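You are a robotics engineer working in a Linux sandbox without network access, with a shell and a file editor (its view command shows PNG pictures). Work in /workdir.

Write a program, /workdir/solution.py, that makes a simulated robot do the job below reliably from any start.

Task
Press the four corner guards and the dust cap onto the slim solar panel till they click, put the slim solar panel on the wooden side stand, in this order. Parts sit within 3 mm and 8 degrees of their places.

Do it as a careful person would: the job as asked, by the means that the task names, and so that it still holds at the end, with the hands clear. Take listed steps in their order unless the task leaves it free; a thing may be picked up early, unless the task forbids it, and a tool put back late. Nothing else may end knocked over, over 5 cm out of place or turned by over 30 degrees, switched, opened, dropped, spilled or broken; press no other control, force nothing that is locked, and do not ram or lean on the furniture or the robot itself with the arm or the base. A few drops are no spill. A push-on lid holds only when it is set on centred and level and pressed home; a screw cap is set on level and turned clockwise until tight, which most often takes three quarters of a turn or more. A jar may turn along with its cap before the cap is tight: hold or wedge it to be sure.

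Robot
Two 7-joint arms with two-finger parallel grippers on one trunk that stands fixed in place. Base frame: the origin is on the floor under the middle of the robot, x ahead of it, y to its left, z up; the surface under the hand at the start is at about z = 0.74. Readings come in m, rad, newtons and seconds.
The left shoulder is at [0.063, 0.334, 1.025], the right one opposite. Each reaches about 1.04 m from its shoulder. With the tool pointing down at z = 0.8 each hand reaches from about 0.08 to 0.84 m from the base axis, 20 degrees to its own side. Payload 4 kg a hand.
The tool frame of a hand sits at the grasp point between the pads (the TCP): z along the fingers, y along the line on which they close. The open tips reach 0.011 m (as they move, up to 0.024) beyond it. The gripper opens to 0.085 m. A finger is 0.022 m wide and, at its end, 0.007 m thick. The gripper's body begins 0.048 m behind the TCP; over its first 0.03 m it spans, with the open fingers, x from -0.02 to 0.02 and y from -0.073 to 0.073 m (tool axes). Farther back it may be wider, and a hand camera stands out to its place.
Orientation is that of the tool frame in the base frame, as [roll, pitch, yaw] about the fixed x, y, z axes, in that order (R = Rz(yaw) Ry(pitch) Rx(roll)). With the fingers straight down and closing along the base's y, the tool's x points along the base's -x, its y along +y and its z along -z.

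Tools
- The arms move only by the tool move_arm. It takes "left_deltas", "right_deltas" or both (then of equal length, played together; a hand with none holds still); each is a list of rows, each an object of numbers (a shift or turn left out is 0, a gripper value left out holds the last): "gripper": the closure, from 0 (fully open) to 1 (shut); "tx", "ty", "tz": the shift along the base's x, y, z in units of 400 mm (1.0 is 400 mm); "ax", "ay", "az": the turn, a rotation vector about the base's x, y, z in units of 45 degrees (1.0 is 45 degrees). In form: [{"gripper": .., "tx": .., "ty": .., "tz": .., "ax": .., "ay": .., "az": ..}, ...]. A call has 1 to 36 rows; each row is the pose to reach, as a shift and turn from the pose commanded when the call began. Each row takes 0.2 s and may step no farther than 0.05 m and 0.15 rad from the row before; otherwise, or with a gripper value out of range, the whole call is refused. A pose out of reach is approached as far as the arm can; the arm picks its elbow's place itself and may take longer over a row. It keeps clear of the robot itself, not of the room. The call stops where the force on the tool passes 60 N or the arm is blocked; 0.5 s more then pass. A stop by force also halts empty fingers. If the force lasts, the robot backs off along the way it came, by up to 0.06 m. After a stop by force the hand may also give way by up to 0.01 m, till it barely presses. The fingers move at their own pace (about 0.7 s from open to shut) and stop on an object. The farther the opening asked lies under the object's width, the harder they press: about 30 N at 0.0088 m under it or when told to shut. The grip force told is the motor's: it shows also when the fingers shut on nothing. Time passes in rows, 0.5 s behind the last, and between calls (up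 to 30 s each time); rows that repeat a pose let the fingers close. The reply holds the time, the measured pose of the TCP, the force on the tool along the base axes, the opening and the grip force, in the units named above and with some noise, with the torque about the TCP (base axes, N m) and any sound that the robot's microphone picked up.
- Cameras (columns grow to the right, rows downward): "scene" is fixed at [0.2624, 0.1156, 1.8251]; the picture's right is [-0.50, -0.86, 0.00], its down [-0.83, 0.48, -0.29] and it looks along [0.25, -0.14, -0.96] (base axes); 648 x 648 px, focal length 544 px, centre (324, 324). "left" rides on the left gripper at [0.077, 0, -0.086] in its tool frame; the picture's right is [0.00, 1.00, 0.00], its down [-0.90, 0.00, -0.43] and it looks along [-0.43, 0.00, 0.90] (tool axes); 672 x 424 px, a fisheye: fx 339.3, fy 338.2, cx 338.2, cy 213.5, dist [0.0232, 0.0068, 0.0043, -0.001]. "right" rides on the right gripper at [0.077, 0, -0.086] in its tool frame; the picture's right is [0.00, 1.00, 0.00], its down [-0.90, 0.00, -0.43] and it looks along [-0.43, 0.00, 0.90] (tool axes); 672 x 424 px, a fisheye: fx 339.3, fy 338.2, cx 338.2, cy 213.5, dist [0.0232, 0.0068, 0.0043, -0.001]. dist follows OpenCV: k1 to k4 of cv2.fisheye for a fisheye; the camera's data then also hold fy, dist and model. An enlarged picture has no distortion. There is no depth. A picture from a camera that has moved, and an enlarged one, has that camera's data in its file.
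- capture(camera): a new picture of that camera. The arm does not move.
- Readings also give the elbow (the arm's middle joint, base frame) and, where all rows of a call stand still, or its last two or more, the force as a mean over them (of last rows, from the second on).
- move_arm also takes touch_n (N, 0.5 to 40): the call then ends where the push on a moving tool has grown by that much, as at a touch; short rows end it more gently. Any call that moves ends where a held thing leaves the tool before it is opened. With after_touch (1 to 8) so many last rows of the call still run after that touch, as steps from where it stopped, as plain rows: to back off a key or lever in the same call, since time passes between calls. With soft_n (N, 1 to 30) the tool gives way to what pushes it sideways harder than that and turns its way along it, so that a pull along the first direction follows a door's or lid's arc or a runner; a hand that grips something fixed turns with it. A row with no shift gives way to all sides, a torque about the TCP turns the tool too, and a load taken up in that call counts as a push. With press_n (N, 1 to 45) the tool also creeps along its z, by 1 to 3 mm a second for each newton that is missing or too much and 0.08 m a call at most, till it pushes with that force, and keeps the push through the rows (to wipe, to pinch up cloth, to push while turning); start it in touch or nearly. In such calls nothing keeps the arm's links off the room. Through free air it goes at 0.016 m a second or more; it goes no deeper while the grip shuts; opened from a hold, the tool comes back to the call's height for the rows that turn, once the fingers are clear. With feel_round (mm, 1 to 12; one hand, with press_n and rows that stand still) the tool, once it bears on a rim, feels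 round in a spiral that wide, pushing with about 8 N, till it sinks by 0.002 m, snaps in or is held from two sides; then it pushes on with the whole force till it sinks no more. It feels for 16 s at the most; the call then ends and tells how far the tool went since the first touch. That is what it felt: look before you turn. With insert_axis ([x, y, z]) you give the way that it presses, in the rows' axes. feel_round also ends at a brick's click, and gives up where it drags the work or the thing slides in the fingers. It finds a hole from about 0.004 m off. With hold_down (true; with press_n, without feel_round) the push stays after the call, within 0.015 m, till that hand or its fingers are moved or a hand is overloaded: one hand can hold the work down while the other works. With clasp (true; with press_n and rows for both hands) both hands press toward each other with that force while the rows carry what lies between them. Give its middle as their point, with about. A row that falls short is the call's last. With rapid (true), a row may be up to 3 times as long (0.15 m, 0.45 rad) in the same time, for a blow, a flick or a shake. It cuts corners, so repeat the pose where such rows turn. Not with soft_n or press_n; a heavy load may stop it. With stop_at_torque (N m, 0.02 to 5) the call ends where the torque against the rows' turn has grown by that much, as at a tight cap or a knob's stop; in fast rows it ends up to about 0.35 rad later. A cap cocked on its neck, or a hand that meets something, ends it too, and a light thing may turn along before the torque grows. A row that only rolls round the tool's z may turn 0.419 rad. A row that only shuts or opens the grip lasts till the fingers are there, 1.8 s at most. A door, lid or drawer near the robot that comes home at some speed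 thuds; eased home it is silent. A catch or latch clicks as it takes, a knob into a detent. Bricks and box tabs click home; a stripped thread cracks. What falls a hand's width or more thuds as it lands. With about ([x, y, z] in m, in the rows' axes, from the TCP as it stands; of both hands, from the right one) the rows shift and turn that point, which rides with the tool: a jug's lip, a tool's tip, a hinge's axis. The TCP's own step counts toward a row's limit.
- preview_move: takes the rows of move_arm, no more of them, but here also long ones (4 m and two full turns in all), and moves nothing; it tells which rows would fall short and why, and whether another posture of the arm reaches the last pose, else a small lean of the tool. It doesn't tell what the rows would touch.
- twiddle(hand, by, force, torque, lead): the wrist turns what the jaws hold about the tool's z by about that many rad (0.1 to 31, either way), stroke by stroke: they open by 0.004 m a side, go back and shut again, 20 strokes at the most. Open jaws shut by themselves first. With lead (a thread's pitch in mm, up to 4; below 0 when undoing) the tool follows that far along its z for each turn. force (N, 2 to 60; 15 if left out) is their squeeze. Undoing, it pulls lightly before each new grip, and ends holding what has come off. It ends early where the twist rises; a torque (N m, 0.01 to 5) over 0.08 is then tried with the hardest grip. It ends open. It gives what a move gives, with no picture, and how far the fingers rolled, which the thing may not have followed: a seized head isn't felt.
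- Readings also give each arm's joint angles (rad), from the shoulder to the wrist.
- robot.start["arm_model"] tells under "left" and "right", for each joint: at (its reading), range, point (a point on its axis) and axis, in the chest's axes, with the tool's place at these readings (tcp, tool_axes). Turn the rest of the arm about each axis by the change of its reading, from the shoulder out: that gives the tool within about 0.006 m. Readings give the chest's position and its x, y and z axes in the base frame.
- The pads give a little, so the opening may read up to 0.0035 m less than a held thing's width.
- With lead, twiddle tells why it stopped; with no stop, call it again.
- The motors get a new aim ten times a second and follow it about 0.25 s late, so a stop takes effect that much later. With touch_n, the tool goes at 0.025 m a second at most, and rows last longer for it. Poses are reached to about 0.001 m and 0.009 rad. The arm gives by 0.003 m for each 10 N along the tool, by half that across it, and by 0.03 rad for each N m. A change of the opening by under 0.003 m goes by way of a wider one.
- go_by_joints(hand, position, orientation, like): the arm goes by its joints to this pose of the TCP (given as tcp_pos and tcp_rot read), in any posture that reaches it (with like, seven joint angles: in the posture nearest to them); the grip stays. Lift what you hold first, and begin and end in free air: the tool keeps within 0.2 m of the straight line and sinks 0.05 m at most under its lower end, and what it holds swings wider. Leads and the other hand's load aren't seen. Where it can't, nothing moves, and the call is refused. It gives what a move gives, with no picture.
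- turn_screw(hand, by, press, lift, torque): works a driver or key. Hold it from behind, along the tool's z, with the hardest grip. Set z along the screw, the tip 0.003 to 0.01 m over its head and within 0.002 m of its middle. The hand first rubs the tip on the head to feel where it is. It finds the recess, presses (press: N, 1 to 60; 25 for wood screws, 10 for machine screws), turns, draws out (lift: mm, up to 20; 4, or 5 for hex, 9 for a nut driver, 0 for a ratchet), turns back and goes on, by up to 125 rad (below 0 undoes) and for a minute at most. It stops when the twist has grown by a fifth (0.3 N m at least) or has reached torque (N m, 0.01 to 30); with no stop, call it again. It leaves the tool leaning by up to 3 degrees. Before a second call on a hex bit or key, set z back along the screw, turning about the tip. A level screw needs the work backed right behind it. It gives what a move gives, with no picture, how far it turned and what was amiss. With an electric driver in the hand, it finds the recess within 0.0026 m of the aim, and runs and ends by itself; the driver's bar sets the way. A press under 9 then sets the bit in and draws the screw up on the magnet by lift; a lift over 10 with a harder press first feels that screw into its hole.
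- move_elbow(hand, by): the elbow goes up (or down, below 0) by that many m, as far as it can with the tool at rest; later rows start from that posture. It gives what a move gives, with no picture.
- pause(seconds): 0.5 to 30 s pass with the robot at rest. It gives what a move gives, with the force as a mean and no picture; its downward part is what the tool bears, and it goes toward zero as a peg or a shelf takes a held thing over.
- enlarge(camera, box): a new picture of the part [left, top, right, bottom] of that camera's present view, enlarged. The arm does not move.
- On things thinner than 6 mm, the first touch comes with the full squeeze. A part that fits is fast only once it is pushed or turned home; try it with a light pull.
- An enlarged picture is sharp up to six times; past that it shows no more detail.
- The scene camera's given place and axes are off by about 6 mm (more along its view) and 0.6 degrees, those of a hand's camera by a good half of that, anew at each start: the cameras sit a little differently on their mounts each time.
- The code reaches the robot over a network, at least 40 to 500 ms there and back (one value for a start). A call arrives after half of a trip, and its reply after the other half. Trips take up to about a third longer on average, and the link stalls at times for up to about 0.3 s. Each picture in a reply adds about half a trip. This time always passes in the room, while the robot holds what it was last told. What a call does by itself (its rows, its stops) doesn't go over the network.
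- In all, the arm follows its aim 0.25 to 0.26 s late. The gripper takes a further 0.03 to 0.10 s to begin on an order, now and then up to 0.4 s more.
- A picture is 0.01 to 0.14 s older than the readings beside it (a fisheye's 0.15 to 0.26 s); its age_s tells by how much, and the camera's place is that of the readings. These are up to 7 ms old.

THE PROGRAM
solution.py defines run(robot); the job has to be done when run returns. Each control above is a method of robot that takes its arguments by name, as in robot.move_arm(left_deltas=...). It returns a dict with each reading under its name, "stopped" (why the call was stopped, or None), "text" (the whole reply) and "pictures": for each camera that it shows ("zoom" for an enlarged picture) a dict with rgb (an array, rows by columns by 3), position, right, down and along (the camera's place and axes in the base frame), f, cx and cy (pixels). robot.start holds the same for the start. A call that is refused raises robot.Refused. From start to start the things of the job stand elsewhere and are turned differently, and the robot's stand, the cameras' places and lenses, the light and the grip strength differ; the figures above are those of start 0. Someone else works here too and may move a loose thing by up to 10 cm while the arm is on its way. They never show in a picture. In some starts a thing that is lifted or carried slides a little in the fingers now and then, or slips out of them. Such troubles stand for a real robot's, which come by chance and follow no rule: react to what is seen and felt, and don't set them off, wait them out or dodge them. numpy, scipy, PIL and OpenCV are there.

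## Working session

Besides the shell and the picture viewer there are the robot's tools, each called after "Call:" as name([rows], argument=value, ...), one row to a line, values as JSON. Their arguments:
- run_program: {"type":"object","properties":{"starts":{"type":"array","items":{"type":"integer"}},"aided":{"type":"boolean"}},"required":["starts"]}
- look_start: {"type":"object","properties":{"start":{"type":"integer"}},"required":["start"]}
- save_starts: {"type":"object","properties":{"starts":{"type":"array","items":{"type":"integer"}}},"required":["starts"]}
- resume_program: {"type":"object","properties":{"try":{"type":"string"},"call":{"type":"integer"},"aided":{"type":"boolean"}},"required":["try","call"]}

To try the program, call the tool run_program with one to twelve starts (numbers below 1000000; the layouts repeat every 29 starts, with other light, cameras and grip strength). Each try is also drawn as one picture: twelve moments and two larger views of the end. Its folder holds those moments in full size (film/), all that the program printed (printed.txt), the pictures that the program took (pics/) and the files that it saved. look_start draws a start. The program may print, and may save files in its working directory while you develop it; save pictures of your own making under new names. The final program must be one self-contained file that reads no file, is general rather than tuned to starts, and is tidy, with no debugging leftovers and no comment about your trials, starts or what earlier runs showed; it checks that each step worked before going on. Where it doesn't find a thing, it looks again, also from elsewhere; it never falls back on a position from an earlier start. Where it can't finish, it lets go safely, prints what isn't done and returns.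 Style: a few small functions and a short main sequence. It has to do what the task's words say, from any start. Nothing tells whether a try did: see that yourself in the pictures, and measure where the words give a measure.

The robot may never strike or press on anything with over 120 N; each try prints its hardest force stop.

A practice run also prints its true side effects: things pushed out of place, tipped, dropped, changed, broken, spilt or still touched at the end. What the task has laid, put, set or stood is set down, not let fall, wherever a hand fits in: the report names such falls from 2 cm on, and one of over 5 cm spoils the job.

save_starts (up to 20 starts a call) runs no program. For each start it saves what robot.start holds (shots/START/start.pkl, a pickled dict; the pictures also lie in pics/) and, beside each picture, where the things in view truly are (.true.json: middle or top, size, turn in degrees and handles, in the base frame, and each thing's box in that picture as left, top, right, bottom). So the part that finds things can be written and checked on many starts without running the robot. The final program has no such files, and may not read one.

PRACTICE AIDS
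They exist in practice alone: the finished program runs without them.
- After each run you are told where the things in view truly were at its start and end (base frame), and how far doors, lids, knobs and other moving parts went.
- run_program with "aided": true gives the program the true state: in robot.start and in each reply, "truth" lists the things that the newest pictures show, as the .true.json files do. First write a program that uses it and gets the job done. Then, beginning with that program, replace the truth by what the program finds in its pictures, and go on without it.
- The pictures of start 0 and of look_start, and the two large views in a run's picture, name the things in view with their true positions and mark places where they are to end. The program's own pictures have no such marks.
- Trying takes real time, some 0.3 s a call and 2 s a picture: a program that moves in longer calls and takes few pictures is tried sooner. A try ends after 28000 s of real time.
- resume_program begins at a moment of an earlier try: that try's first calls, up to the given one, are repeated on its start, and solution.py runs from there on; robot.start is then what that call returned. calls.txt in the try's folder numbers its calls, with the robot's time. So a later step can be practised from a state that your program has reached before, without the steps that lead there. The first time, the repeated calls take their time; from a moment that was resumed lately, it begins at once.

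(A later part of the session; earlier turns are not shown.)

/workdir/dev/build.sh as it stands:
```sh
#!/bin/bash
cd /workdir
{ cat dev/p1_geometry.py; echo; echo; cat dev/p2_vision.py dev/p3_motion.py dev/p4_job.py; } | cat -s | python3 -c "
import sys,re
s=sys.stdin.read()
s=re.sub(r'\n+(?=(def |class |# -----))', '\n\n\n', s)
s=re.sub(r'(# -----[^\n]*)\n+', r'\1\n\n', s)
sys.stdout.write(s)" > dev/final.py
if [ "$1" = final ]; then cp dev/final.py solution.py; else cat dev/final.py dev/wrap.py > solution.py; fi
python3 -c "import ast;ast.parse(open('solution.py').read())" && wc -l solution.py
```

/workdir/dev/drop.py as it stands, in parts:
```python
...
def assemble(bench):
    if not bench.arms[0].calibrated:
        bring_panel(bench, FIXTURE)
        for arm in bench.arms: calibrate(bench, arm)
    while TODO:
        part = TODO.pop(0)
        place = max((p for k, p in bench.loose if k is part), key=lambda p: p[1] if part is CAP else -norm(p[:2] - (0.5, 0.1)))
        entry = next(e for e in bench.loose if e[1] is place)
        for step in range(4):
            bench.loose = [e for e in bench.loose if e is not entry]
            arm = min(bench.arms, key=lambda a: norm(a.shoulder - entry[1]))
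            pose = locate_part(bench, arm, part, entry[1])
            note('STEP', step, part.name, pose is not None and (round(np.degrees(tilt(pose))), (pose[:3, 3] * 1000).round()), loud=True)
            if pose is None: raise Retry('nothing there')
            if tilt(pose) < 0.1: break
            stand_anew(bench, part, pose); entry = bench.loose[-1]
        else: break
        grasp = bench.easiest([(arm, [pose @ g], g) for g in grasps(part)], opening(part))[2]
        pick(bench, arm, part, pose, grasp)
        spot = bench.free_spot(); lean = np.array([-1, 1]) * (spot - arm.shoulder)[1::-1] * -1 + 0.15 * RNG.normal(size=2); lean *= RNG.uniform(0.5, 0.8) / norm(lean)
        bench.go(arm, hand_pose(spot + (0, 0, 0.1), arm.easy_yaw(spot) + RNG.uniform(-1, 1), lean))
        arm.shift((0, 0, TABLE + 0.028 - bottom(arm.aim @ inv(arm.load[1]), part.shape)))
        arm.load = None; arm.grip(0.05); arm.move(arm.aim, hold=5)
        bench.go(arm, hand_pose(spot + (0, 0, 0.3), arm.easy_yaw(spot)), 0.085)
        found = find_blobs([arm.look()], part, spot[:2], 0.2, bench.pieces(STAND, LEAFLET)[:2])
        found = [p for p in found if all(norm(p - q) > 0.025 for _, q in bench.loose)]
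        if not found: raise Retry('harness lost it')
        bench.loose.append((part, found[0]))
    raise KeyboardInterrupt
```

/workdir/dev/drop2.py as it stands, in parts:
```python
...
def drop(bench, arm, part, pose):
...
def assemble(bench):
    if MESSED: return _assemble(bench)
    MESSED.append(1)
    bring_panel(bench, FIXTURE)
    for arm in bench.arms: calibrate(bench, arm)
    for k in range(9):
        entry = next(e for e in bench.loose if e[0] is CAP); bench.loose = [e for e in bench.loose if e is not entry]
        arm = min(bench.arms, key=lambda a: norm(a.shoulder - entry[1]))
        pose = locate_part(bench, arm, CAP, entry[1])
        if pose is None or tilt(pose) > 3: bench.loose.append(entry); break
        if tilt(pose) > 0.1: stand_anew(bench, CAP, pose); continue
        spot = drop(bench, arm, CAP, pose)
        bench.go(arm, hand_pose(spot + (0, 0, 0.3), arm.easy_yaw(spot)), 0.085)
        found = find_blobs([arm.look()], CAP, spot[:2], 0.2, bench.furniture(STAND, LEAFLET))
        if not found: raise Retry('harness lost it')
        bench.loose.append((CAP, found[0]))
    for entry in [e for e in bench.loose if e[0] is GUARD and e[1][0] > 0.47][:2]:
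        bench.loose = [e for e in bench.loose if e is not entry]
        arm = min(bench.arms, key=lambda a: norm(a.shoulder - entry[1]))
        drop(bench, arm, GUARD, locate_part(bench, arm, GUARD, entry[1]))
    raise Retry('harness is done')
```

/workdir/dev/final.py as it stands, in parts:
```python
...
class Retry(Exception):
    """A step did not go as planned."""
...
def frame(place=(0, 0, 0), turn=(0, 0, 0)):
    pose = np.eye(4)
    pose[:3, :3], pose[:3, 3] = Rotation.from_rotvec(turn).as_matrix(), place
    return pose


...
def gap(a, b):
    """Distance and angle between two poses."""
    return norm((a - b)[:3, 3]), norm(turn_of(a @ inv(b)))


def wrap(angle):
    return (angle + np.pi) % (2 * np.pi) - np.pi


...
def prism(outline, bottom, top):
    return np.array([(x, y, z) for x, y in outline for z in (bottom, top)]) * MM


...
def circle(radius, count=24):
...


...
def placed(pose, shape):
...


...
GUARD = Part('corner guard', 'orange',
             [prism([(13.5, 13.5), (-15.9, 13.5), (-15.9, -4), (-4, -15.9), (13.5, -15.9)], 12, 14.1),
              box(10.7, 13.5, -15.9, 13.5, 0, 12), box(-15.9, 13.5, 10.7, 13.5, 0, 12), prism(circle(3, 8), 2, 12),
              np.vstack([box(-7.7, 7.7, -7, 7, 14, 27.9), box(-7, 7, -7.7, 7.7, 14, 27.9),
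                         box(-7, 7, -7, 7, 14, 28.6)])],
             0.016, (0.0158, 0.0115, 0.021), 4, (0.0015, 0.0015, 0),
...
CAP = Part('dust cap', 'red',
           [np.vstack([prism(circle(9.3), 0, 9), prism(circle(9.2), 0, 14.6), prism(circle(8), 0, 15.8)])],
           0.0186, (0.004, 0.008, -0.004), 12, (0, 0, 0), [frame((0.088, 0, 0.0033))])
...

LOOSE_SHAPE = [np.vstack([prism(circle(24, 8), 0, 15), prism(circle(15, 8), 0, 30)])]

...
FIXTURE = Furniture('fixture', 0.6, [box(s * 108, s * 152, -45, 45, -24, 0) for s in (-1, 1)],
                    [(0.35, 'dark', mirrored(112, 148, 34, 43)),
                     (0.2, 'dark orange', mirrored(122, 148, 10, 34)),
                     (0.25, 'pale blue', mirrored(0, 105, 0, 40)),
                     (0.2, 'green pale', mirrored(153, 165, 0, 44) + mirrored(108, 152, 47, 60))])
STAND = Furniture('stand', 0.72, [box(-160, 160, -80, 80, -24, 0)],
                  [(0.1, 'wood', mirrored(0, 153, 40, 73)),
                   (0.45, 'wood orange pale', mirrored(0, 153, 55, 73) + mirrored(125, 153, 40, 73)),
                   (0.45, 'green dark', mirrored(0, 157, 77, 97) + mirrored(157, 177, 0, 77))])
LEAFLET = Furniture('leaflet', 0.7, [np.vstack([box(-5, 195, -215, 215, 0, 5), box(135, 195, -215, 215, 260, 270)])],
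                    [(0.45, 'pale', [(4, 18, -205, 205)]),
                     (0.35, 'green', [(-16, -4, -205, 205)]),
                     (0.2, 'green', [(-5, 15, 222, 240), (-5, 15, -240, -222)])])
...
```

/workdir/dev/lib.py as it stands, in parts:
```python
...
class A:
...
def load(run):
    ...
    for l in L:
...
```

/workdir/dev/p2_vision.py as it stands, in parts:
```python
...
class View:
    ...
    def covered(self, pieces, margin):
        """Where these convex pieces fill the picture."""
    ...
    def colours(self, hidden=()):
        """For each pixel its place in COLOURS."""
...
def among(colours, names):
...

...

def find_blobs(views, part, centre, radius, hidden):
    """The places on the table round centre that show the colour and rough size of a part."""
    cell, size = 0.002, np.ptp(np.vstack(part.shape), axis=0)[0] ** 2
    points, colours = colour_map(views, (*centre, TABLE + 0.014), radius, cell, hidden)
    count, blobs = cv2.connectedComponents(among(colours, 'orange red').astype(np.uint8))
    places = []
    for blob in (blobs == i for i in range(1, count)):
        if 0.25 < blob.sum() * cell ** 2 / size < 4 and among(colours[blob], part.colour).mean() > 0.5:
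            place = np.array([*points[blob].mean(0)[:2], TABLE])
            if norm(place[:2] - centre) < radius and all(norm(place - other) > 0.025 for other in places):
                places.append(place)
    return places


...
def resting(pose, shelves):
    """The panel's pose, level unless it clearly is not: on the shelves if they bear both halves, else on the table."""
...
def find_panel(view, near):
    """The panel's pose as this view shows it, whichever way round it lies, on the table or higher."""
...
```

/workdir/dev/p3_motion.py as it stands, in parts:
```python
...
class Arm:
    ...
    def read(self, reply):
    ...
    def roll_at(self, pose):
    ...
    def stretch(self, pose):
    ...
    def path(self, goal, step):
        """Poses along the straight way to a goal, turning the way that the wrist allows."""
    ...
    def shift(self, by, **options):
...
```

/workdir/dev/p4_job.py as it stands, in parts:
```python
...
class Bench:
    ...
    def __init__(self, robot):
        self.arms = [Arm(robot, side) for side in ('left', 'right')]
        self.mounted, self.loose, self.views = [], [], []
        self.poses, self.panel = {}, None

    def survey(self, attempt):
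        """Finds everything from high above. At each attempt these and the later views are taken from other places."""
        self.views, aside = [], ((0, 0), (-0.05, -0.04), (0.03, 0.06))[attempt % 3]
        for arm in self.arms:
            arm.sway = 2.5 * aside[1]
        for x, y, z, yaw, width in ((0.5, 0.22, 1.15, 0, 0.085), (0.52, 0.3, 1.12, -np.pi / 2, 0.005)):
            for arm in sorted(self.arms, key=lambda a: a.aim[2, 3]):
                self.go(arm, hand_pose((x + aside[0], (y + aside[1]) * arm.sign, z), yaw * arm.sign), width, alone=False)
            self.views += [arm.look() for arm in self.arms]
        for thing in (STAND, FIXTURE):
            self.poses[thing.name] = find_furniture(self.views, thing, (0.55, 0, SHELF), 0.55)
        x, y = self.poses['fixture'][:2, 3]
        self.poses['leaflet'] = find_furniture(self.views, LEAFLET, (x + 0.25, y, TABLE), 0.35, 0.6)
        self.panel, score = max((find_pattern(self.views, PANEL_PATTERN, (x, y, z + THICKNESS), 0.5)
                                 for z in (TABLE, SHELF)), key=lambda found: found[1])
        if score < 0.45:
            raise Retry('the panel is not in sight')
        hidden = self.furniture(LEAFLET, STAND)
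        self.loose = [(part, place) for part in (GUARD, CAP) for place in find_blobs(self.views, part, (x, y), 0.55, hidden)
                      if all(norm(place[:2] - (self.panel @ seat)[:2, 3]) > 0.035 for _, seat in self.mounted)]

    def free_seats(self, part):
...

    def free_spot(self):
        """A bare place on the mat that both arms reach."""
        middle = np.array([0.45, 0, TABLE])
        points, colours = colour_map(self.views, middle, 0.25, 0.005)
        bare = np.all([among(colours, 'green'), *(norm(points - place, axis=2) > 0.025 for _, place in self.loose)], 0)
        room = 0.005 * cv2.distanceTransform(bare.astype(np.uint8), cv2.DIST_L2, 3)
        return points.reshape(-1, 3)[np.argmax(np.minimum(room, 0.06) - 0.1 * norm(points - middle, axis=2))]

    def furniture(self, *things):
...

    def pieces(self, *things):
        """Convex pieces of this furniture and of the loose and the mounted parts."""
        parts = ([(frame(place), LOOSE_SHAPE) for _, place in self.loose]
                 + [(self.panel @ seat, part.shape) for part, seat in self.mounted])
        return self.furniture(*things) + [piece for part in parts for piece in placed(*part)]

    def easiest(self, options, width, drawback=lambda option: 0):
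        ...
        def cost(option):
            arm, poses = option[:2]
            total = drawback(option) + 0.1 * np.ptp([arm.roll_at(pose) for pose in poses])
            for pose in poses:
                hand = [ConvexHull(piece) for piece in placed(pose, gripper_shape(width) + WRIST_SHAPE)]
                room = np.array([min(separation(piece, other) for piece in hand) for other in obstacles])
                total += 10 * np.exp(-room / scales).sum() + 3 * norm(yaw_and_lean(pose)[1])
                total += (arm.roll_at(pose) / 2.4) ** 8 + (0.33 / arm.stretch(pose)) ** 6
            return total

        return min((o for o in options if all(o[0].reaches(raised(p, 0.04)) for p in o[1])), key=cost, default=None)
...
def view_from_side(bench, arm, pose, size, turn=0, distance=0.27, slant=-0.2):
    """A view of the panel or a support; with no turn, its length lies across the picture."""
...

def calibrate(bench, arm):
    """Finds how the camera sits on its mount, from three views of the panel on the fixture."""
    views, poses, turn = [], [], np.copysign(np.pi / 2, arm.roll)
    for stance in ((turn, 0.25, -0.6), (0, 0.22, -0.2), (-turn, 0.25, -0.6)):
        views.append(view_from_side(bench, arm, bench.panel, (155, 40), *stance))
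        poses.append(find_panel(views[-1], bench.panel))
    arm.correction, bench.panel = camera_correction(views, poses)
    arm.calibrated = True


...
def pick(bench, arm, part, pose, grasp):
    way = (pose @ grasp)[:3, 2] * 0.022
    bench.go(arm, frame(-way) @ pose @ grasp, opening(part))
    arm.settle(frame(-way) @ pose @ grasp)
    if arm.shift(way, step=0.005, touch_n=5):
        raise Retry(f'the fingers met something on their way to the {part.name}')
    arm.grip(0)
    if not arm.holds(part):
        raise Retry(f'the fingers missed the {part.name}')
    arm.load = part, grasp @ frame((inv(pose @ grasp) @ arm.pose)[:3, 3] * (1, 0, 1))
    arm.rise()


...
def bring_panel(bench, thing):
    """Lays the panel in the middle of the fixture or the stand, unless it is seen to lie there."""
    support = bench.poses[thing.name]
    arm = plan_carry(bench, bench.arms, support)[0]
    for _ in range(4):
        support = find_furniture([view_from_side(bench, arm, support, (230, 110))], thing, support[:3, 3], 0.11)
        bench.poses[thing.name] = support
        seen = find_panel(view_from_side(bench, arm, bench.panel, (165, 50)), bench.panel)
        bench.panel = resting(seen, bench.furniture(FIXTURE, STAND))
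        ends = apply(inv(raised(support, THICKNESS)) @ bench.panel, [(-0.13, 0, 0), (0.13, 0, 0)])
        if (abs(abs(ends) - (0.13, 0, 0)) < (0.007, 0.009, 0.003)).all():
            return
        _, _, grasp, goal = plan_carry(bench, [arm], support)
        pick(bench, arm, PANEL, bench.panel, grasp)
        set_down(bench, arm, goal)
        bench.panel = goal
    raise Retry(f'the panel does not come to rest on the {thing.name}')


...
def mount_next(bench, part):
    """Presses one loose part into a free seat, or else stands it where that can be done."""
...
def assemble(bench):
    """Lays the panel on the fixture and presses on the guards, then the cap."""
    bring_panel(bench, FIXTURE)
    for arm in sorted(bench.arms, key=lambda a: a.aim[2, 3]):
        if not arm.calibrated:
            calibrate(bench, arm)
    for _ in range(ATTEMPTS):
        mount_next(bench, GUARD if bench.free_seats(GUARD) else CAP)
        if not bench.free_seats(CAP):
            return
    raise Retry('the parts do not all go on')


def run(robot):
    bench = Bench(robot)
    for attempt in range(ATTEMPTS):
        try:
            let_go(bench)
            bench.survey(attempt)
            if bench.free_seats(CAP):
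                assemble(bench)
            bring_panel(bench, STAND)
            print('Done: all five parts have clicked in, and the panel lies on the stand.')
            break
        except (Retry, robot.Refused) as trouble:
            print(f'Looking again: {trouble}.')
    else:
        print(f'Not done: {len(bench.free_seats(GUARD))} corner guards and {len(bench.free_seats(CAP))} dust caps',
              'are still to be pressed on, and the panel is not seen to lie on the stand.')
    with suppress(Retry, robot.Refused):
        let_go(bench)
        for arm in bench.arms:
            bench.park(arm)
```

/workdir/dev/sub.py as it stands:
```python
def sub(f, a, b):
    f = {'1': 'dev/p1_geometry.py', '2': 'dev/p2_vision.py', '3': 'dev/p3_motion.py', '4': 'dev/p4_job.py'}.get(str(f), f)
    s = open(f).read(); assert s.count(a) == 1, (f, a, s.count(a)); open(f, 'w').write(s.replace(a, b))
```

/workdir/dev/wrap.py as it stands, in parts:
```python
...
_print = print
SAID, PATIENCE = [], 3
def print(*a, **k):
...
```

```bash
cd /workdir && python - <<'EOF'
exec(open('dev/sub.py').read())
sub(4, "        self.mounted, self.loose, self.views = [], [], []\n", "        self.mounted, self.loose, self.views, self.blocked = [], [], [], []\n")
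sub(4, '''        hidden = self.furniture(LEAFLET, STAND)
        self.loose = [(part, place) for part in (GUARD, CAP) for place in find_blobs(self.views, part, (x, y), 0.55, hidden)
                      if all(norm(place[:2] - (self.panel @ seat)[:2, 3]) > 0.035 for _, seat in self.mounted)]
''', '''        hidden = self.fixed_pieces(LEAFLET, STAND)
        self.loose = [(part, place) for part in (GUARD, CAP) for place in find_blobs(self.views, part, (x, y), hidden)]
''')
sub(2, '''def find_blobs(views, part, centre, radius, hidden):''', '''def find_blobs(views, part, centre, hidden, radius=0.55):''')
sub(4, '''    def pieces(self, *things):
        """Convex pieces of this furniture and of the loose and the mounted parts."""
        parts = ([(frame(place), LOOSE_SHAPE) for _, place in self.loose]
                 + [(self.panel @ seat, part.shape) for part, seat in self.mounted])
        return self.furniture(*things) + [piece for part in parts for piece in placed(*part)]
''', '''    def fixed_pieces(self, *things):
        """Convex pieces of this furniture and of the mounted parts."""
        return self.furniture(*things) + [p for part, seat in self.mounted for p in placed(self.panel @ seat, part.shape)]

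    def pieces(self, *things):
        """The same, and the room round the loose parts."""
        return self.fixed_pieces(*things) + [place + LOOSE_ROOM for _, place in self.loose]
''')
sub(1, "LOOSE_SHAPE = [np.vstack([prism(circle(24, 8), 0, 15), prism(circle(15, 8), 0, 30)])]", "LOOSE_ROOM = np.vstack([prism(circle(24, 8), 0, 15), prism(circle(15, 8), 0, 30)])")
sub(4, '''    def free_spot(self):''', '''    def next_part(self):
        return next(filter(self.free_seats, (GUARD, CAP)), None)

    def free_spot(self):''')
sub(4, '''                total += (arm.roll_at(pose) / 2.4) ** 8 + (0.33 / arm.stretch(pose)) ** 6
''', '''                total += (arm.roll_at(pose) / 2.4) ** 8 + (0.33 / arm.stretch(pose)) ** 6
                total += 10 * sum(np.less(gap(pose, other), (0.01, 0.15)).all() for other in self.blocked)
''')
sub(4, '''    if arm.shift(way, step=0.005, touch_n=5):
        raise''', '''    if arm.shift(way, step=0.005, touch_n=5):
        bench.blocked.append(pose @ grasp)
        raise''')
sub(4, '''        seen = find_panel(view_from_side(bench, arm, bench.panel, (165, 50)), bench.panel)
        bench.panel = resting(seen, bench.furniture(FIXTURE, STAND))
''', '''        inspect_panel(bench, arm)
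''')
sub(4, '''def calibrate(bench, arm):''', '''def inspect_panel(bench, arm):
    """Measures where the panel lies, and makes sure that each part that has clicked in is seen in its seat."""
    view = view_from_side(bench, arm, bench.panel, (165, 50))
    bench.panel = resting(find_panel(view, bench.panel), bench.furniture(FIXTURE, STAND))
    bare = among(view.colours(), 'green pale dark blue')
    for part, seat in bench.mounted:
        shown = bare[view.covered(placed(bench.panel @ seat, part.shape), 0)]
        if shown.sum() > 0.7 * len(shown):
            bench.mounted = [entry for entry in bench.mounted if entry[1] is not seat]
            raise Retry(f'a {part.name} is not in its seat')


def calibrate(bench, arm):''')
sub(4, '''        mount_next(bench, GUARD if bench.free_seats(GUARD) else CAP)
        if not bench.free_seats(CAP):
''', '''        mount_next(bench, bench.next_part())
        if not bench.next_part():
''')
sub(4, "            if bench.free_seats(CAP):\n", "            if bench.next_part():\n")
sub('dev/drop2.py', "spot[:2], 0.2, bench.furniture(STAND, LEAFLET))", "spot[:2], bench.furniture(STAND, LEAFLET), 0.2)")
sub('dev/drop.py', "spot[:2], 0.2, bench.pieces(STAND, LEAFLET)[:2])", "spot[:2], bench.furniture(STAND, LEAFLET), 0.2)")
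sub('dev/wrap.py', "SAID, PATIENCE = [], 3", "SAID, PATIENCE = [], 4")
EOF
dev/build.sh; cat > dev/t26.py <<'EOF'
exec(open('/workdir/dev/lib.py').read())
import os
for run in sorted(os.path.basename(r) for p in sys.argv[1:] for r in glob.glob('/workdir/runs/'+p)):
    L=[l for l in load(run) if 'bring_panel' in l['tag'] and l['pic']['f']>420]; o=[]
    for l in (L[0],L[-1]):
        v=view(l)
        try: P=find_panel(v,l['panel'])
        except Retry: continue
        bare=among(v.colours(),'green pale dark blue')
        o.append(' '.join('%.2f'%bare[v.covered(placed(P@s,p.shape),0)].mean() for p in (GUARD,CAP) for s in p.seats))
    print(run[-2:],' | '.join(o))
EOF
OMP_NUM_THREADS=1 python dev/t26.py '022*' '014*8'
```

```text
1125 solution.py
48 1.00 1.00 1.00 1.00 1.00 | 1.00 1.00 1.00 1.00 1.00
31 1.00 1.00 1.00 1.00 1.00 | 0.06 0.01 0.07 0.04 0.01
49 1.00 1.00 1.00 1.00 1.00 | 0.07 0.01 0.08 0.04 0.02
52 1.00 1.00 1.00 1.00 1.00 | 0.06 0.01 0.07 0.04 0.01
53 1.00 1.00 1.00 1.00 1.00 | 0.07 0.01 0.09 0.04 0.02
54 1.00 1.00 1.00 1.00 1.00 | 0.06 0.01 0.09 0.04 0.01
55 1.00 1.00 1.00 1.00 1.00 | 0.07 0.01 0.08 0.04 0.02
56 1.00 1.00 1.00 1.00 1.00 | 0.05 0.01 0.08 0.03 0.02
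57 1.00 1.00 1.00 1.00 1.00 | 0.06 0.01 0.08 0.04 0.02
76 1.00 1.00 1.00 1.00 1.00 | 0.07 0.02 0.11 0.06 1.00
77 1.00 1.00 1.00 1.00 1.00 | 0.02 0.07 0.02 0.07 0.03
```

Call:
run_program(starts=[76,58,59,60,61,62,63,64,65,66,67,68])

```text
start 76: the program ran to its end; ended at 397 s after 264 calls; force stops 0; side effects: none; picture: runs/023_start76/film.png
truly, at the start (base frame, m): corner guard middle [0.531, 0.261, 0.754], turned -92.0 degrees; corner guard middle [0.532, 0.119, 0.754], turned -151.0 degrees; corner guard middle [0.776, 0.209, 0.754], turned 29.0 degrees; corner guard middle [0.563, -0.171, 0.754], turned 164.0 degrees; dust cap middle [0.467, -0.003, 0.748], turned 10.0 degrees; slim solar panel middle [0.652, -0.011, 0.757], turned -170.0 degrees; wooden side stand top [0.618, -0.397, 0.764], turned -90.0 degrees
truly, at the end (base frame, m): corner guard middle [0.6, -0.268, 0.784], turned 90.0 degrees; corner guard middle [0.635, -0.268, 0.784], turned 0.0 degrees; corner guard middle [0.601, -0.526, 0.784], turned -180.0 degrees; corner guard middle [0.636, -0.525, 0.784], turned -90.0 degrees; dust cap middle [0.618, -0.485, 0.791], turned 10.0 degrees; slim solar panel middle [0.618, -0.397, 0.777], turned -90.0 degrees; wooden side stand top [0.618, -0.397, 0.764], turned -90.0 degrees; spring plunger middle [0.518, -0.647, 0.773], turned -90.0 degrees; spring plunger middle [0.568, -0.647, 0.773], turned -90.0 degrees; spring plunger middle [0.618, -0.647, 0.773], turned -90.0 degrees; plunger holder middle [0.618, -0.647, 0.748], turned -90.0 degrees; spring plunger middle [0.668, -0.647, 0.773], turned -90.0 degrees
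104s #51 pic14 Looking again: the fingers missed the corner guard.
392s #261 pic40 Done: all five parts have clicked in, and the panel lies on the stand.

start 58: the program ran to its end; ended at 395 s after 271 calls; force stops 0; side effects: none; picture: runs/023_start58/film.png
truly, at the start (base frame, m): corner guard middle [0.451, 0.119, 0.754], turned 29.0 degrees; corner guard middle [0.81, 0.246, 0.754], turned -11.0 degrees; corner guard middle [0.435, 0.209, 0.754], turned 117.0 degrees; corner guard middle [0.377, -0.033, 0.754], turned 56.0 degrees; dust cap middle [0.442, -0.123, 0.748], turned 173.0 degrees; slim solar panel middle [0.609, 0.047, 0.757], turned 58.0 degrees; wooden side stand top [0.518, -0.347, 0.764], turned -90.0 degrees; black plug middle [0.654, 0.544, 0.746], turned -90.0 degrees
truly, at the end (base frame, m): corner guard middle [0.499, -0.218, 0.784], turned 90.0 degrees; corner guard middle [0.535, -0.476, 0.784], turned -90.0 degrees; corner guard middle [0.535, -0.218, 0.784], turned 0.0 degrees; corner guard middle [0.5, -0.476, 0.784], turned -179.0 degrees; dust cap middle [0.517, -0.259, 0.791], turned 171.0 degrees; slim solar panel middle [0.517, -0.347, 0.777], turned 90.0 degrees; wooden side stand top [0.518, -0.347, 0.764], turned -90.0 degrees; spring plunger middle [0.418, -0.597, 0.773], turned -90.0 degrees; spring plunger middle [0.468, -0.597, 0.773], turned -90.0 degrees; spring plunger middle [0.518, -0.597, 0.773], turned -90.0 degrees; spring plunger middle [0.568, -0.597, 0.773], turned -90.0 degrees; plunger holder middle [0.518, -0.597, 0.748], turned -90.0 degrees; spring plunger middle [0.618, -0.597, 0.773], turned -90.0 degrees; black plug middle [0.654, 0.544, 0.746], turned -90.0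 degrees; union nut middle [0.403, -0.746, 0.747], turned 90.0 degrees
203s #137 pic21 Looking again: the left arm stopped short: stopped in row 1 (left hand): the held thing left the tool; the commanded pose is now the measured one.
390s #268 pic40 Done: all five parts have clicked in, and the panel lies on the stand.

start 59: the program ran to its end; ended at 331 s after 225 calls; force stops 0; side effects: none; picture: runs/023_start59/film.png
truly, at the start (base frame, m): corner guard middle [0.661, 0.204, 0.754], turned 114.0 degrees; corner guard middle [0.407, -0.044, 0.754], turned 109.0 degrees; corner guard middle [0.602, 0.21, 0.754], turned 154.0 degrees; corner guard middle [0.36, -0.178, 0.754], turned -53.0 degrees; dust cap middle [0.413, -0.129, 0.748], turned 104.0 degrees; slim solar panel middle [0.592, -0.035, 0.757], turned -57.0 degrees; wooden side stand top [0.518, -0.347, 0.764], turned -90.0 degrees; spring plunger middle [0.468, -0.597, 0.773], turned -90.0 degrees; spring plunger middle [0.418, -0.597, 0.773], turned -90.0 degrees; spring plunger middle [0.518, -0.597, 0.773], turned -90.0 degrees; spring plunger middle [0.568, -0.597, 0.773], turned -90.0 degrees; plunger holder middle [0.518, -0.597, 0.748], turned -90.0 degrees; spring plunger middle [0.618, -0.597, 0.773], turned -90.0 degrees
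truly, at the end (base frame, m): corner guard middle [0.5, -0.219, 0.784], turned 90.0 degrees; corner guard middle [0.537, -0.476, 0.784], turned -90.0 degrees; corner guard middle [0.536, -0.218, 0.784], turned 0.0 degrees; corner guard middle [0.502, -0.476, 0.784], turned 180.0 degrees; dust cap middle [0.519, -0.435, 0.791], turned 104.0 degrees; slim solar panel middle [0.519, -0.347, 0.777], turned -90.0 degrees; wooden side stand top [0.518, -0.347, 0.764], turned -90.0 degrees; spring plunger middle [0.418, -0.597, 0.773], turned -90.0 degrees; spring plunger middle [0.468, -0.597, 0.773], turned -90.0 degrees; spring plunger middle [0.518, -0.597, 0.773], turned -90.0 degrees; spring plunger middle [0.568, -0.597, 0.773], turned -90.0 degrees; plunger holder middle [0.518, -0.597, 0.748], turned -90.0 degrees; spring plunger middle [0.618, -0.597, 0.773], turned -90.0 degrees; black plug middle [0.654, 0.544, 0.746], turned -90.0 degrees; union nut middle [0.403, -0.746, 0.747], turned 90.0 degrees
326s #222 pic32 Done: all five parts have clicked in, and the panel lies on the stand.

start 60: the program ran to its end; ended at 367 s after 198 calls; force stops 0; side effects: none; picture: runs/023_start60/film.png
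truly, at the start (base frame, m): corner guard middle [0.668, 0.135, 0.754], turned -163.0 degrees; corner guard middle [0.375, -0.002, 0.754], turned 137.0 degrees; corner guard middle [0.428, 0.112, 0.754], turned -40.0 degrees; corner guard middle [0.406, 0.213, 0.754], turned 152.0 degrees; dust cap middle [0.347, 0.073, 0.748], turned -33.0 degrees; slim solar panel middle [0.558, 0.098, 0.777], turned -90.0 degrees; wooden side stand top [0.518, -0.247, 0.764], turned -90.0 degrees; leaflet middle [0.837, -0.016, 0.873], turned -80.0 degrees
truly, at the end (base frame, m): corner guard middle [0.537, -0.12, 0.784], turned 0.0 degrees; corner guard middle [0.537, -0.377, 0.784], turned -90.0 degrees; corner guard middle [0.502, -0.377, 0.784], turned 180.0 degrees; corner guard middle [0.502, -0.12, 0.784], turned 90.0 degrees; dust cap middle [0.519, -0.337, 0.791], turned -33.0 degrees; slim solar panel middle [0.519, -0.249, 0.777], turned -90.0 degrees; wooden side stand top [0.518, -0.247, 0.764], turned -90.0 degrees; spring plunger middle [0.418, -0.497, 0.773], turned -90.0 degrees; spring plunger middle [0.468, -0.497, 0.773], turned -90.0 degrees; spring plunger middle [0.518, -0.497, 0.773], turned -90.0 degrees; spring plunger middle [0.568, -0.497, 0.773], turned -90.0 degrees; plunger holder middle [0.518, -0.497, 0.748], turned -90.0 degrees; spring plunger middle [0.618, -0.497, 0.773], turned -90.0 degrees; union nut middle [0.403, -0.646, 0.747], turned 90.0 degrees; union nut middle [0.411, -0.713, 0.747], turned 90.0 degrees
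360s #195 pic30 Done: all five parts have clicked in, and the panel lies on the stand.

start 61: the program ran to its end; ended at 447 s after 263 calls; force stops 0; side effects: none; picture: runs/023_start61/film.png
truly, at the start (base frame, m): corner guard middle [0.563, 0.132, 0.754], turned -19.0 degrees; corner guard middle [0.546, 0.2, 0.754], turned 53.0 degrees; corner guard middle [0.766, 0.213, 0.754], turned -128.0 degrees; corner guard middle [0.546, 0.028, 0.754], turned -133.0 degrees; dust cap middle [0.845, 0.104, 0.748], turned 45.0 degrees; slim solar panel middle [0.658, -0.002, 0.777], turned -90.0 degrees; wooden side stand top [0.618, -0.347, 0.764], turned -90.0 degrees; leaflet middle [0.861, -0.195, 0.873], turned -88.0 degrees
truly, at the end (base frame, m): corner guard middle [0.636, -0.219, 0.784], turned 0.0 degrees; corner guard middle [0.601, -0.219, 0.784], turned 90.0 degrees; corner guard middle [0.638, -0.476, 0.784], turned -90.0 degrees; corner guard middle [0.602, -0.477, 0.784], turned -180.0 degrees; dust cap middle [0.62, -0.436, 0.791], turned 105.0 degrees; slim solar panel middle [0.619, -0.348, 0.777], turned -90.0 degrees; wooden side stand top [0.618, -0.347, 0.764], turned -90.0 degrees; spring plunger middle [0.518, -0.597, 0.773], turned -90.0 degrees; spring plunger middle [0.568, -0.597, 0.773], turned -90.0 degrees; spring plunger middle [0.618, -0.597, 0.773], turned -90.0 degrees; plunger holder middle [0.618, -0.597, 0.748], turned -90.0 degrees; spring plunger middle [0.668, -0.597, 0.773], turned -90.0 degrees
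148s #77 pic16 Looking again: the fingers missed the corner guard.
232s #119 feel True
441s #260 pic39 Done: all five parts have clicked in, and the panel lies on the stand.

start 62: the program ran to its end; ended at 311 s after 210 calls; force stops 0; side effects: none; picture: runs/023_start62/film.png
truly, at the start (base frame, m): corner guard middle [0.481, 0.184, 0.754], turned 88.0 degrees; corner guard middle [0.41, 0.243, 0.754], turned 138.0 degrees; corner guard middle [0.475, -0.093, 0.754], turned 106.0 degrees; corner guard middle [0.482, 0.113, 0.754], turned 6.0 degrees; dust cap middle [0.485, 0.03, 0.748], turned 168.0 degrees; slim solar panel middle [0.608, 0.048, 0.777], turned -90.0 degrees; wooden side stand top [0.568, -0.297, 0.764], turned -90.0 degrees; spring plunger middle [0.518, -0.547, 0.773], turned -90.0 degrees; spring plunger middle [0.468, -0.547, 0.773], turned -90.0 degrees; spring plunger middle [0.568, -0.547, 0.773], turned -90.0 degrees; spring plunger middle [0.618, -0.547, 0.773], turned -90.0 degrees; plunger holder middle [0.568, -0.547, 0.748], turned -90.0 degrees; spring plunger middle [0.668, -0.547, 0.773], turned -90.0 degrees
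truly, at the end (base frame, m): corner guard middle [0.55, -0.168, 0.784], turned 90.0 degrees; corner guard middle [0.586, -0.168, 0.784], turned 0.0 degrees; corner guard middle [0.55, -0.425, 0.784], turned 179.0 degrees; corner guard middle [0.586, -0.425, 0.784], turned -90.0 degrees; dust cap middle [0.568, -0.385, 0.791], turned 167.0 degrees; slim solar panel middle [0.568, -0.297, 0.777], turned -90.0 degrees; wooden side stand top [0.568, -0.297, 0.764], turned -90.0 degrees; spring plunger middle [0.468, -0.547, 0.773], turned -90.0 degrees; spring plunger middle [0.518, -0.547, 0.773], turned -90.0 degrees; spring plunger middle [0.568, -0.547, 0.773], turned -90.0 degrees; plunger holder middle [0.568, -0.547, 0.748], turned -90.0 degrees; spring plunger middle [0.618, -0.547, 0.773], turned -90.0 degrees; spring plunger middle [0.668, -0.547, 0.773], turned -90.0 degrees; union nut middle [0.453, -0.696, 0.747], turned 90.0 degrees
306s #207 pic30 Done: all five parts have clicked in, and the panel lies on the stand.

start 63: the program ran to its end; ended at 391 s after 214 calls; force stops 0; side effects: none; picture: runs/023_start63/film.png
truly, at the start (base frame, m): corner guard middle [0.605, 0.235, 0.754], turned -72.0 degrees; corner guard middle [0.403, 0.013, 0.754], turned -58.0 degrees; corner guard middle [0.51, 0.06, 0.754], turned 66.0 degrees; corner guard middle [0.492, -0.073, 0.754], turned 157.0 degrees; dust cap middle [0.719, 0.033, 0.748], turned -167.0 degrees; slim solar panel middle [0.608, -0.002, 0.777], turned -90.0 degrees; wooden side stand top [0.568, -0.347, 0.764], turned -90.0 degrees
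truly, at the end (base frame, m): corner guard middle [0.552, -0.22, 0.784], turned 90.0 degrees; corner guard middle [0.551, -0.477, 0.784], turned 180.0 degrees; corner guard middle [0.587, -0.22, 0.784], turned 0.0 degrees; corner guard middle [0.587, -0.477, 0.784], turned -90.0 degrees; dust cap middle [0.569, -0.436, 0.791], turned -137.0 degrees; slim solar panel middle [0.569, -0.348, 0.777], turned -90.0 degrees; wooden side stand top [0.568, -0.347, 0.764], turned -90.0 degrees; spring plunger middle [0.468, -0.597, 0.773], turned -90.0 degrees; spring plunger middle [0.518, -0.597, 0.773], turned -90.0 degrees; spring plunger middle [0.568, -0.597, 0.773], turned -90.0 degrees; plunger holder middle [0.568, -0.597, 0.748], turned -90.0 degrees; spring plunger middle [0.618, -0.597, 0.773], turned -90.0 degrees; spring plunger middle [0.668, -0.597, 0.773], turned -90.0 degrees; union nut middle [0.453, -0.746, 0.747], turned 90.0 degrees; black plug middle [0.704, 0.544, 0.746], turned -90.0 degrees
384s #211 pic31 Done: all five parts have clicked in, and the panel lies on the stand.

start 64: the program ran to its end; ended at 382 s after 233 calls; force stops 0; side effects: none; picture: runs/023_start64/film.png
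truly, at the start (base frame, m): corner guard middle [0.458, 0.329, 0.754], turned 10.0 degrees; corner guard middle [0.52, 0.152, 0.754], turned -20.0 degrees; corner guard middle [0.646, 0.365, 0.754], turned 147.0 degrees; corner guard middle [0.515, 0.376, 0.754], turned -90.0 degrees; dust cap middle [0.434, 0.013, 0.748], turned 15.0 degrees; slim solar panel middle [0.658, 0.148, 0.777], turned -90.0 degrees; wooden side stand top [0.618, -0.197, 0.764], turned -90.0 degrees
truly, at the end (base frame, m): corner guard middle [0.601, -0.326, 0.784], turned -180.0 degrees; corner guard middle [0.637, -0.326, 0.784], turned -90.0 degrees; corner guard middle [0.637, -0.068, 0.784], turned 0.0 degrees; corner guard middle [0.601, -0.068, 0.784], turned 90.0 degrees; dust cap middle [0.619, -0.285, 0.791], turned 15.0 degrees; slim solar panel middle [0.619, -0.197, 0.777], turned -90.0 degrees; wooden side stand top [0.618, -0.197, 0.764], turned -90.0 degrees; spring plunger middle [0.518, -0.447, 0.773], turned -90.0 degrees; spring plunger middle [0.568, -0.447, 0.773], turned -90.0 degrees; spring plunger middle [0.618, -0.447, 0.773], turned -90.0 degrees; union nut middle [0.503, -0.596, 0.747], turned 90.0 degrees; plunger holder middle [0.618, -0.447, 0.748], turned -90.0 degrees; spring plunger middle [0.668, -0.447, 0.773], turned -90.0 degrees; union nut middle [0.511, -0.663, 0.747], turned 90.0 degrees; spring plunger middle [0.718, -0.447, 0.773], turned -90.0 degrees
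162s #91 pic18 Looking again: the fingers missed the corner guard.
376s #230 pic37 Done: all five parts have clicked in, and the panel lies on the stand.

start 65: the program ran to its end; ended at 347 s after 230 calls; force stops 0; side effects: none; picture: runs/023_start65/film.png
truly, at the start (base frame, m): corner guard middle [0.533, 0.082, 0.754], turned 167.0 degrees; corner guard middle [0.624, 0.327, 0.754], turned -67.0 degrees; corner guard middle [0.504, -0.161, 0.754], turned 82.0 degrees; corner guard middle [0.451, 0.146, 0.754], turned 9.0 degrees; dust cap middle [0.503, 0.213, 0.748], turned -144.0 degrees; slim solar panel middle [0.658, 0.098, 0.777], turned -90.0 degrees; wooden side stand top [0.618, -0.247, 0.764], turned -90.0 degrees
truly, at the end (base frame, m): corner guard middle [0.638, -0.376, 0.784], turned -90.0 degrees; corner guard middle [0.638, -0.119, 0.784], turned 0.0 degrees; corner guard middle [0.603, -0.376, 0.784], turned 180.0 degrees; corner guard middle [0.602, -0.119, 0.784], turned 90.0 degrees; dust cap middle [0.62, -0.335, 0.791], turned -144.0 degrees; slim solar panel middle [0.62, -0.247, 0.777], turned -90.0 degrees; wooden side stand top [0.618, -0.247, 0.764], turned -90.0 degrees; spring plunger middle [0.518, -0.497, 0.773], turned -90.0 degrees; spring plunger middle [0.568, -0.497, 0.773], turned -90.0 degrees; spring plunger middle [0.618, -0.497, 0.773], turned -90.0 degrees; plunger holder middle [0.618, -0.497, 0.748], turned -90.0 degrees; union nut middle [0.503, -0.646, 0.747], turned 90.0 degrees; spring plunger middle [0.668, -0.497, 0.773], turned -90.0 degrees; spring plunger middle [0.718, -0.497, 0.773], turned -90.0 degrees; union nut middle [0.511, -0.713, 0.747], turned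 90.0 degrees
79s #36 pic12 Looking again: the fingers missed the corner guard.
342s #227 pic37 Done: all five parts have clicked in, and the panel lies on the stand.

start 66: the program ran to its end; ended at 455 s after 173 calls; force stops 0; side effects: none; picture: runs/023_start66/film.png
truly, at the start (base frame, m): corner guard middle [0.683, 0.251, 0.754], turned -68.0 degrees; corner guard middle [0.457, 0.206, 0.754], turned 18.0 degrees; corner guard middle [0.523, 0.239, 0.754], turned 164.0 degrees; corner guard middle [0.474, 0.101, 0.754], turned 94.0 degrees; dust cap middle [0.472, 0.042, 0.748], turned -75.0 degrees; slim solar panel middle [0.608, -0.002, 0.777], turned -90.0 degrees; wooden side stand top [0.568, -0.347, 0.764], turned -90.0 degrees; leaflet middle [0.854, -0.074, 0.873], turned -72.0 degrees; black plug middle [0.704, 0.544, 0.746], turned -90.0 degrees
truly, at the end (base frame, m): corner guard middle [0.59, 0.128, 0.784], turned 90.0 degrees; corner guard middle [0.457, 0.206, 0.754], turned 18.0 degrees; corner guard middle [0.483, 0.215, 0.755], turned 40.0 degrees; corner guard middle [0.626, 0.128, 0.784], turned 0.0 degrees; dust cap middle [0.472, 0.042, 0.748], turned -75.0 degrees; slim solar panel middle [0.608, -0.001, 0.777], turned -90.0 degrees; wooden side stand top [0.568, -0.347, 0.764], turned -90.0 degrees; black plug middle [0.704, 0.544, 0.746], turned -90.0 degrees; leaflet middle [0.854, -0.074, 0.873], turned -72.0 degrees
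119s #66 pic15 Looking again: the left arm stopped short: stopped in row 11 (left hand): the held thing left the tool; the commanded pose is now the measured one.
226s #112 pic26 Looking again: no loose corner guard is in sight.
286s #133 pic34 Looking again: no loose corner guard is in sight.
374s #153 pic42 Looking again: no loose corner guard is in sight.
455s #173 pic50 Looking again: no loose corner guard is in sight.
aborted

start 67: the program ran to its end; ended at 400 s after 235 calls; force stops 0; side effects: none; picture: runs/023_start67/film.png
truly, at the start (base frame, m): corner guard middle [0.746, 0.261, 0.754], turned -95.0 degrees; corner guard middle [0.414, 0.119, 0.754], turned 12.0 degrees; corner guard middle [0.732, 0.329, 0.754], turned 170.0 degrees; corner guard middle [0.735, 0.213, 0.754], turned -101.0 degrees; dust cap middle [0.459, 0.177, 0.748], turned -54.0 degrees; slim solar panel middle [0.608, 0.048, 0.777], turned -90.0 degrees; wooden side stand top [0.568, -0.297, 0.764], turned -90.0 degrees; leaflet middle [0.816, -0.082, 0.873], turned -84.0 degrees
truly, at the end (base frame, m): corner guard middle [0.549, -0.168, 0.784], turned 90.0 degrees; corner guard middle [0.585, -0.426, 0.784], turned -90.0 degrees; corner guard middle [0.585, -0.168, 0.784], turned 0.0 degrees; corner guard middle [0.55, -0.426, 0.784], turned -180.0 degrees; dust cap middle [0.567, -0.385, 0.791], turned -54.0 degrees; slim solar panel middle [0.567, -0.297, 0.777], turned -90.0 degrees; wooden side stand top [0.568, -0.297, 0.764], turned -90.0 degrees; spring plunger middle [0.468, -0.547, 0.773], turned -90.0 degrees; spring plunger middle [0.518, -0.547, 0.773], turned -90.0 degrees; spring plunger middle [0.568, -0.547,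 0.773], turned -90.0 degrees; plunger holder middle [0.568, -0.547, 0.748], turned -90.0 degrees; spring plunger middle [0.618, -0.547, 0.773], turned -90.0 degrees; spring plunger middle [0.668, -0.547, 0.773], turned -90.0 degrees; union nut middle [0.453, -0.696, 0.747], turned 90.0 degrees
223s #133 pic21 Looking again: the fingers missed the corner guard.
394s #232 pic37 Done: all five parts have clicked in, and the panel lies on the stand.

start 68: the program ran to its end; ended at 271 s after 200 calls; force stops 0; side effects: none; picture: runs/023_start68/film.png
truly, at the start (base frame, m): corner guard middle [0.729, 0.298, 0.754], turned 118.0 degrees; corner guard middle [0.456, 0.245, 0.754], turned 136.0 degrees; corner guard middle [0.488, 0.11, 0.754], turned -75.0 degrees; corner guard middle [0.428, -0.157, 0.754], turned -18.0 degrees; dust cap middle [0.463, -0.095, 0.748], turned 102.0 degrees; slim solar panel middle [0.608, 0.048, 0.777], turned -90.0 degrees; wooden side stand top [0.568, -0.297, 0.764], turned -90.0 degrees
truly, at the end (base frame, m): corner guard middle [0.551, -0.167, 0.784], turned 90.0 degrees; corner guard middle [0.587, -0.167, 0.784], turned -1.0 degrees; corner guard middle [0.551, -0.425, 0.784], turned 180.0 degrees; corner guard middle [0.587, -0.425, 0.784], turned -91.0 degrees; dust cap middle [0.569, -0.384, 0.791], turned 101.0 degrees; slim solar panel middle [0.569, -0.296, 0.777], turned -90.0 degrees; wooden side stand top [0.568, -0.297, 0.764], turned -90.0 degrees; spring plunger middle [0.468, -0.547, 0.773], turned -90.0 degrees; spring plunger middle [0.518, -0.547, 0.773], turned -90.0 degrees; spring plunger middle [0.568, -0.547, 0.773], turned -90.0 degrees; plunger holder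 middle [0.568, -0.547, 0.748], turned -90.0 degrees; spring plunger middle [0.618, -0.547, 0.773], turned -90.0 degrees; spring plunger middle [0.668, -0.547, 0.773], turned -90.0 degrees; union nut middle [0.453, -0.696, 0.747], turned 90.0 degrees
266s #197 pic30 Done: all five parts have clicked in, and the panel lies on the stand.
```

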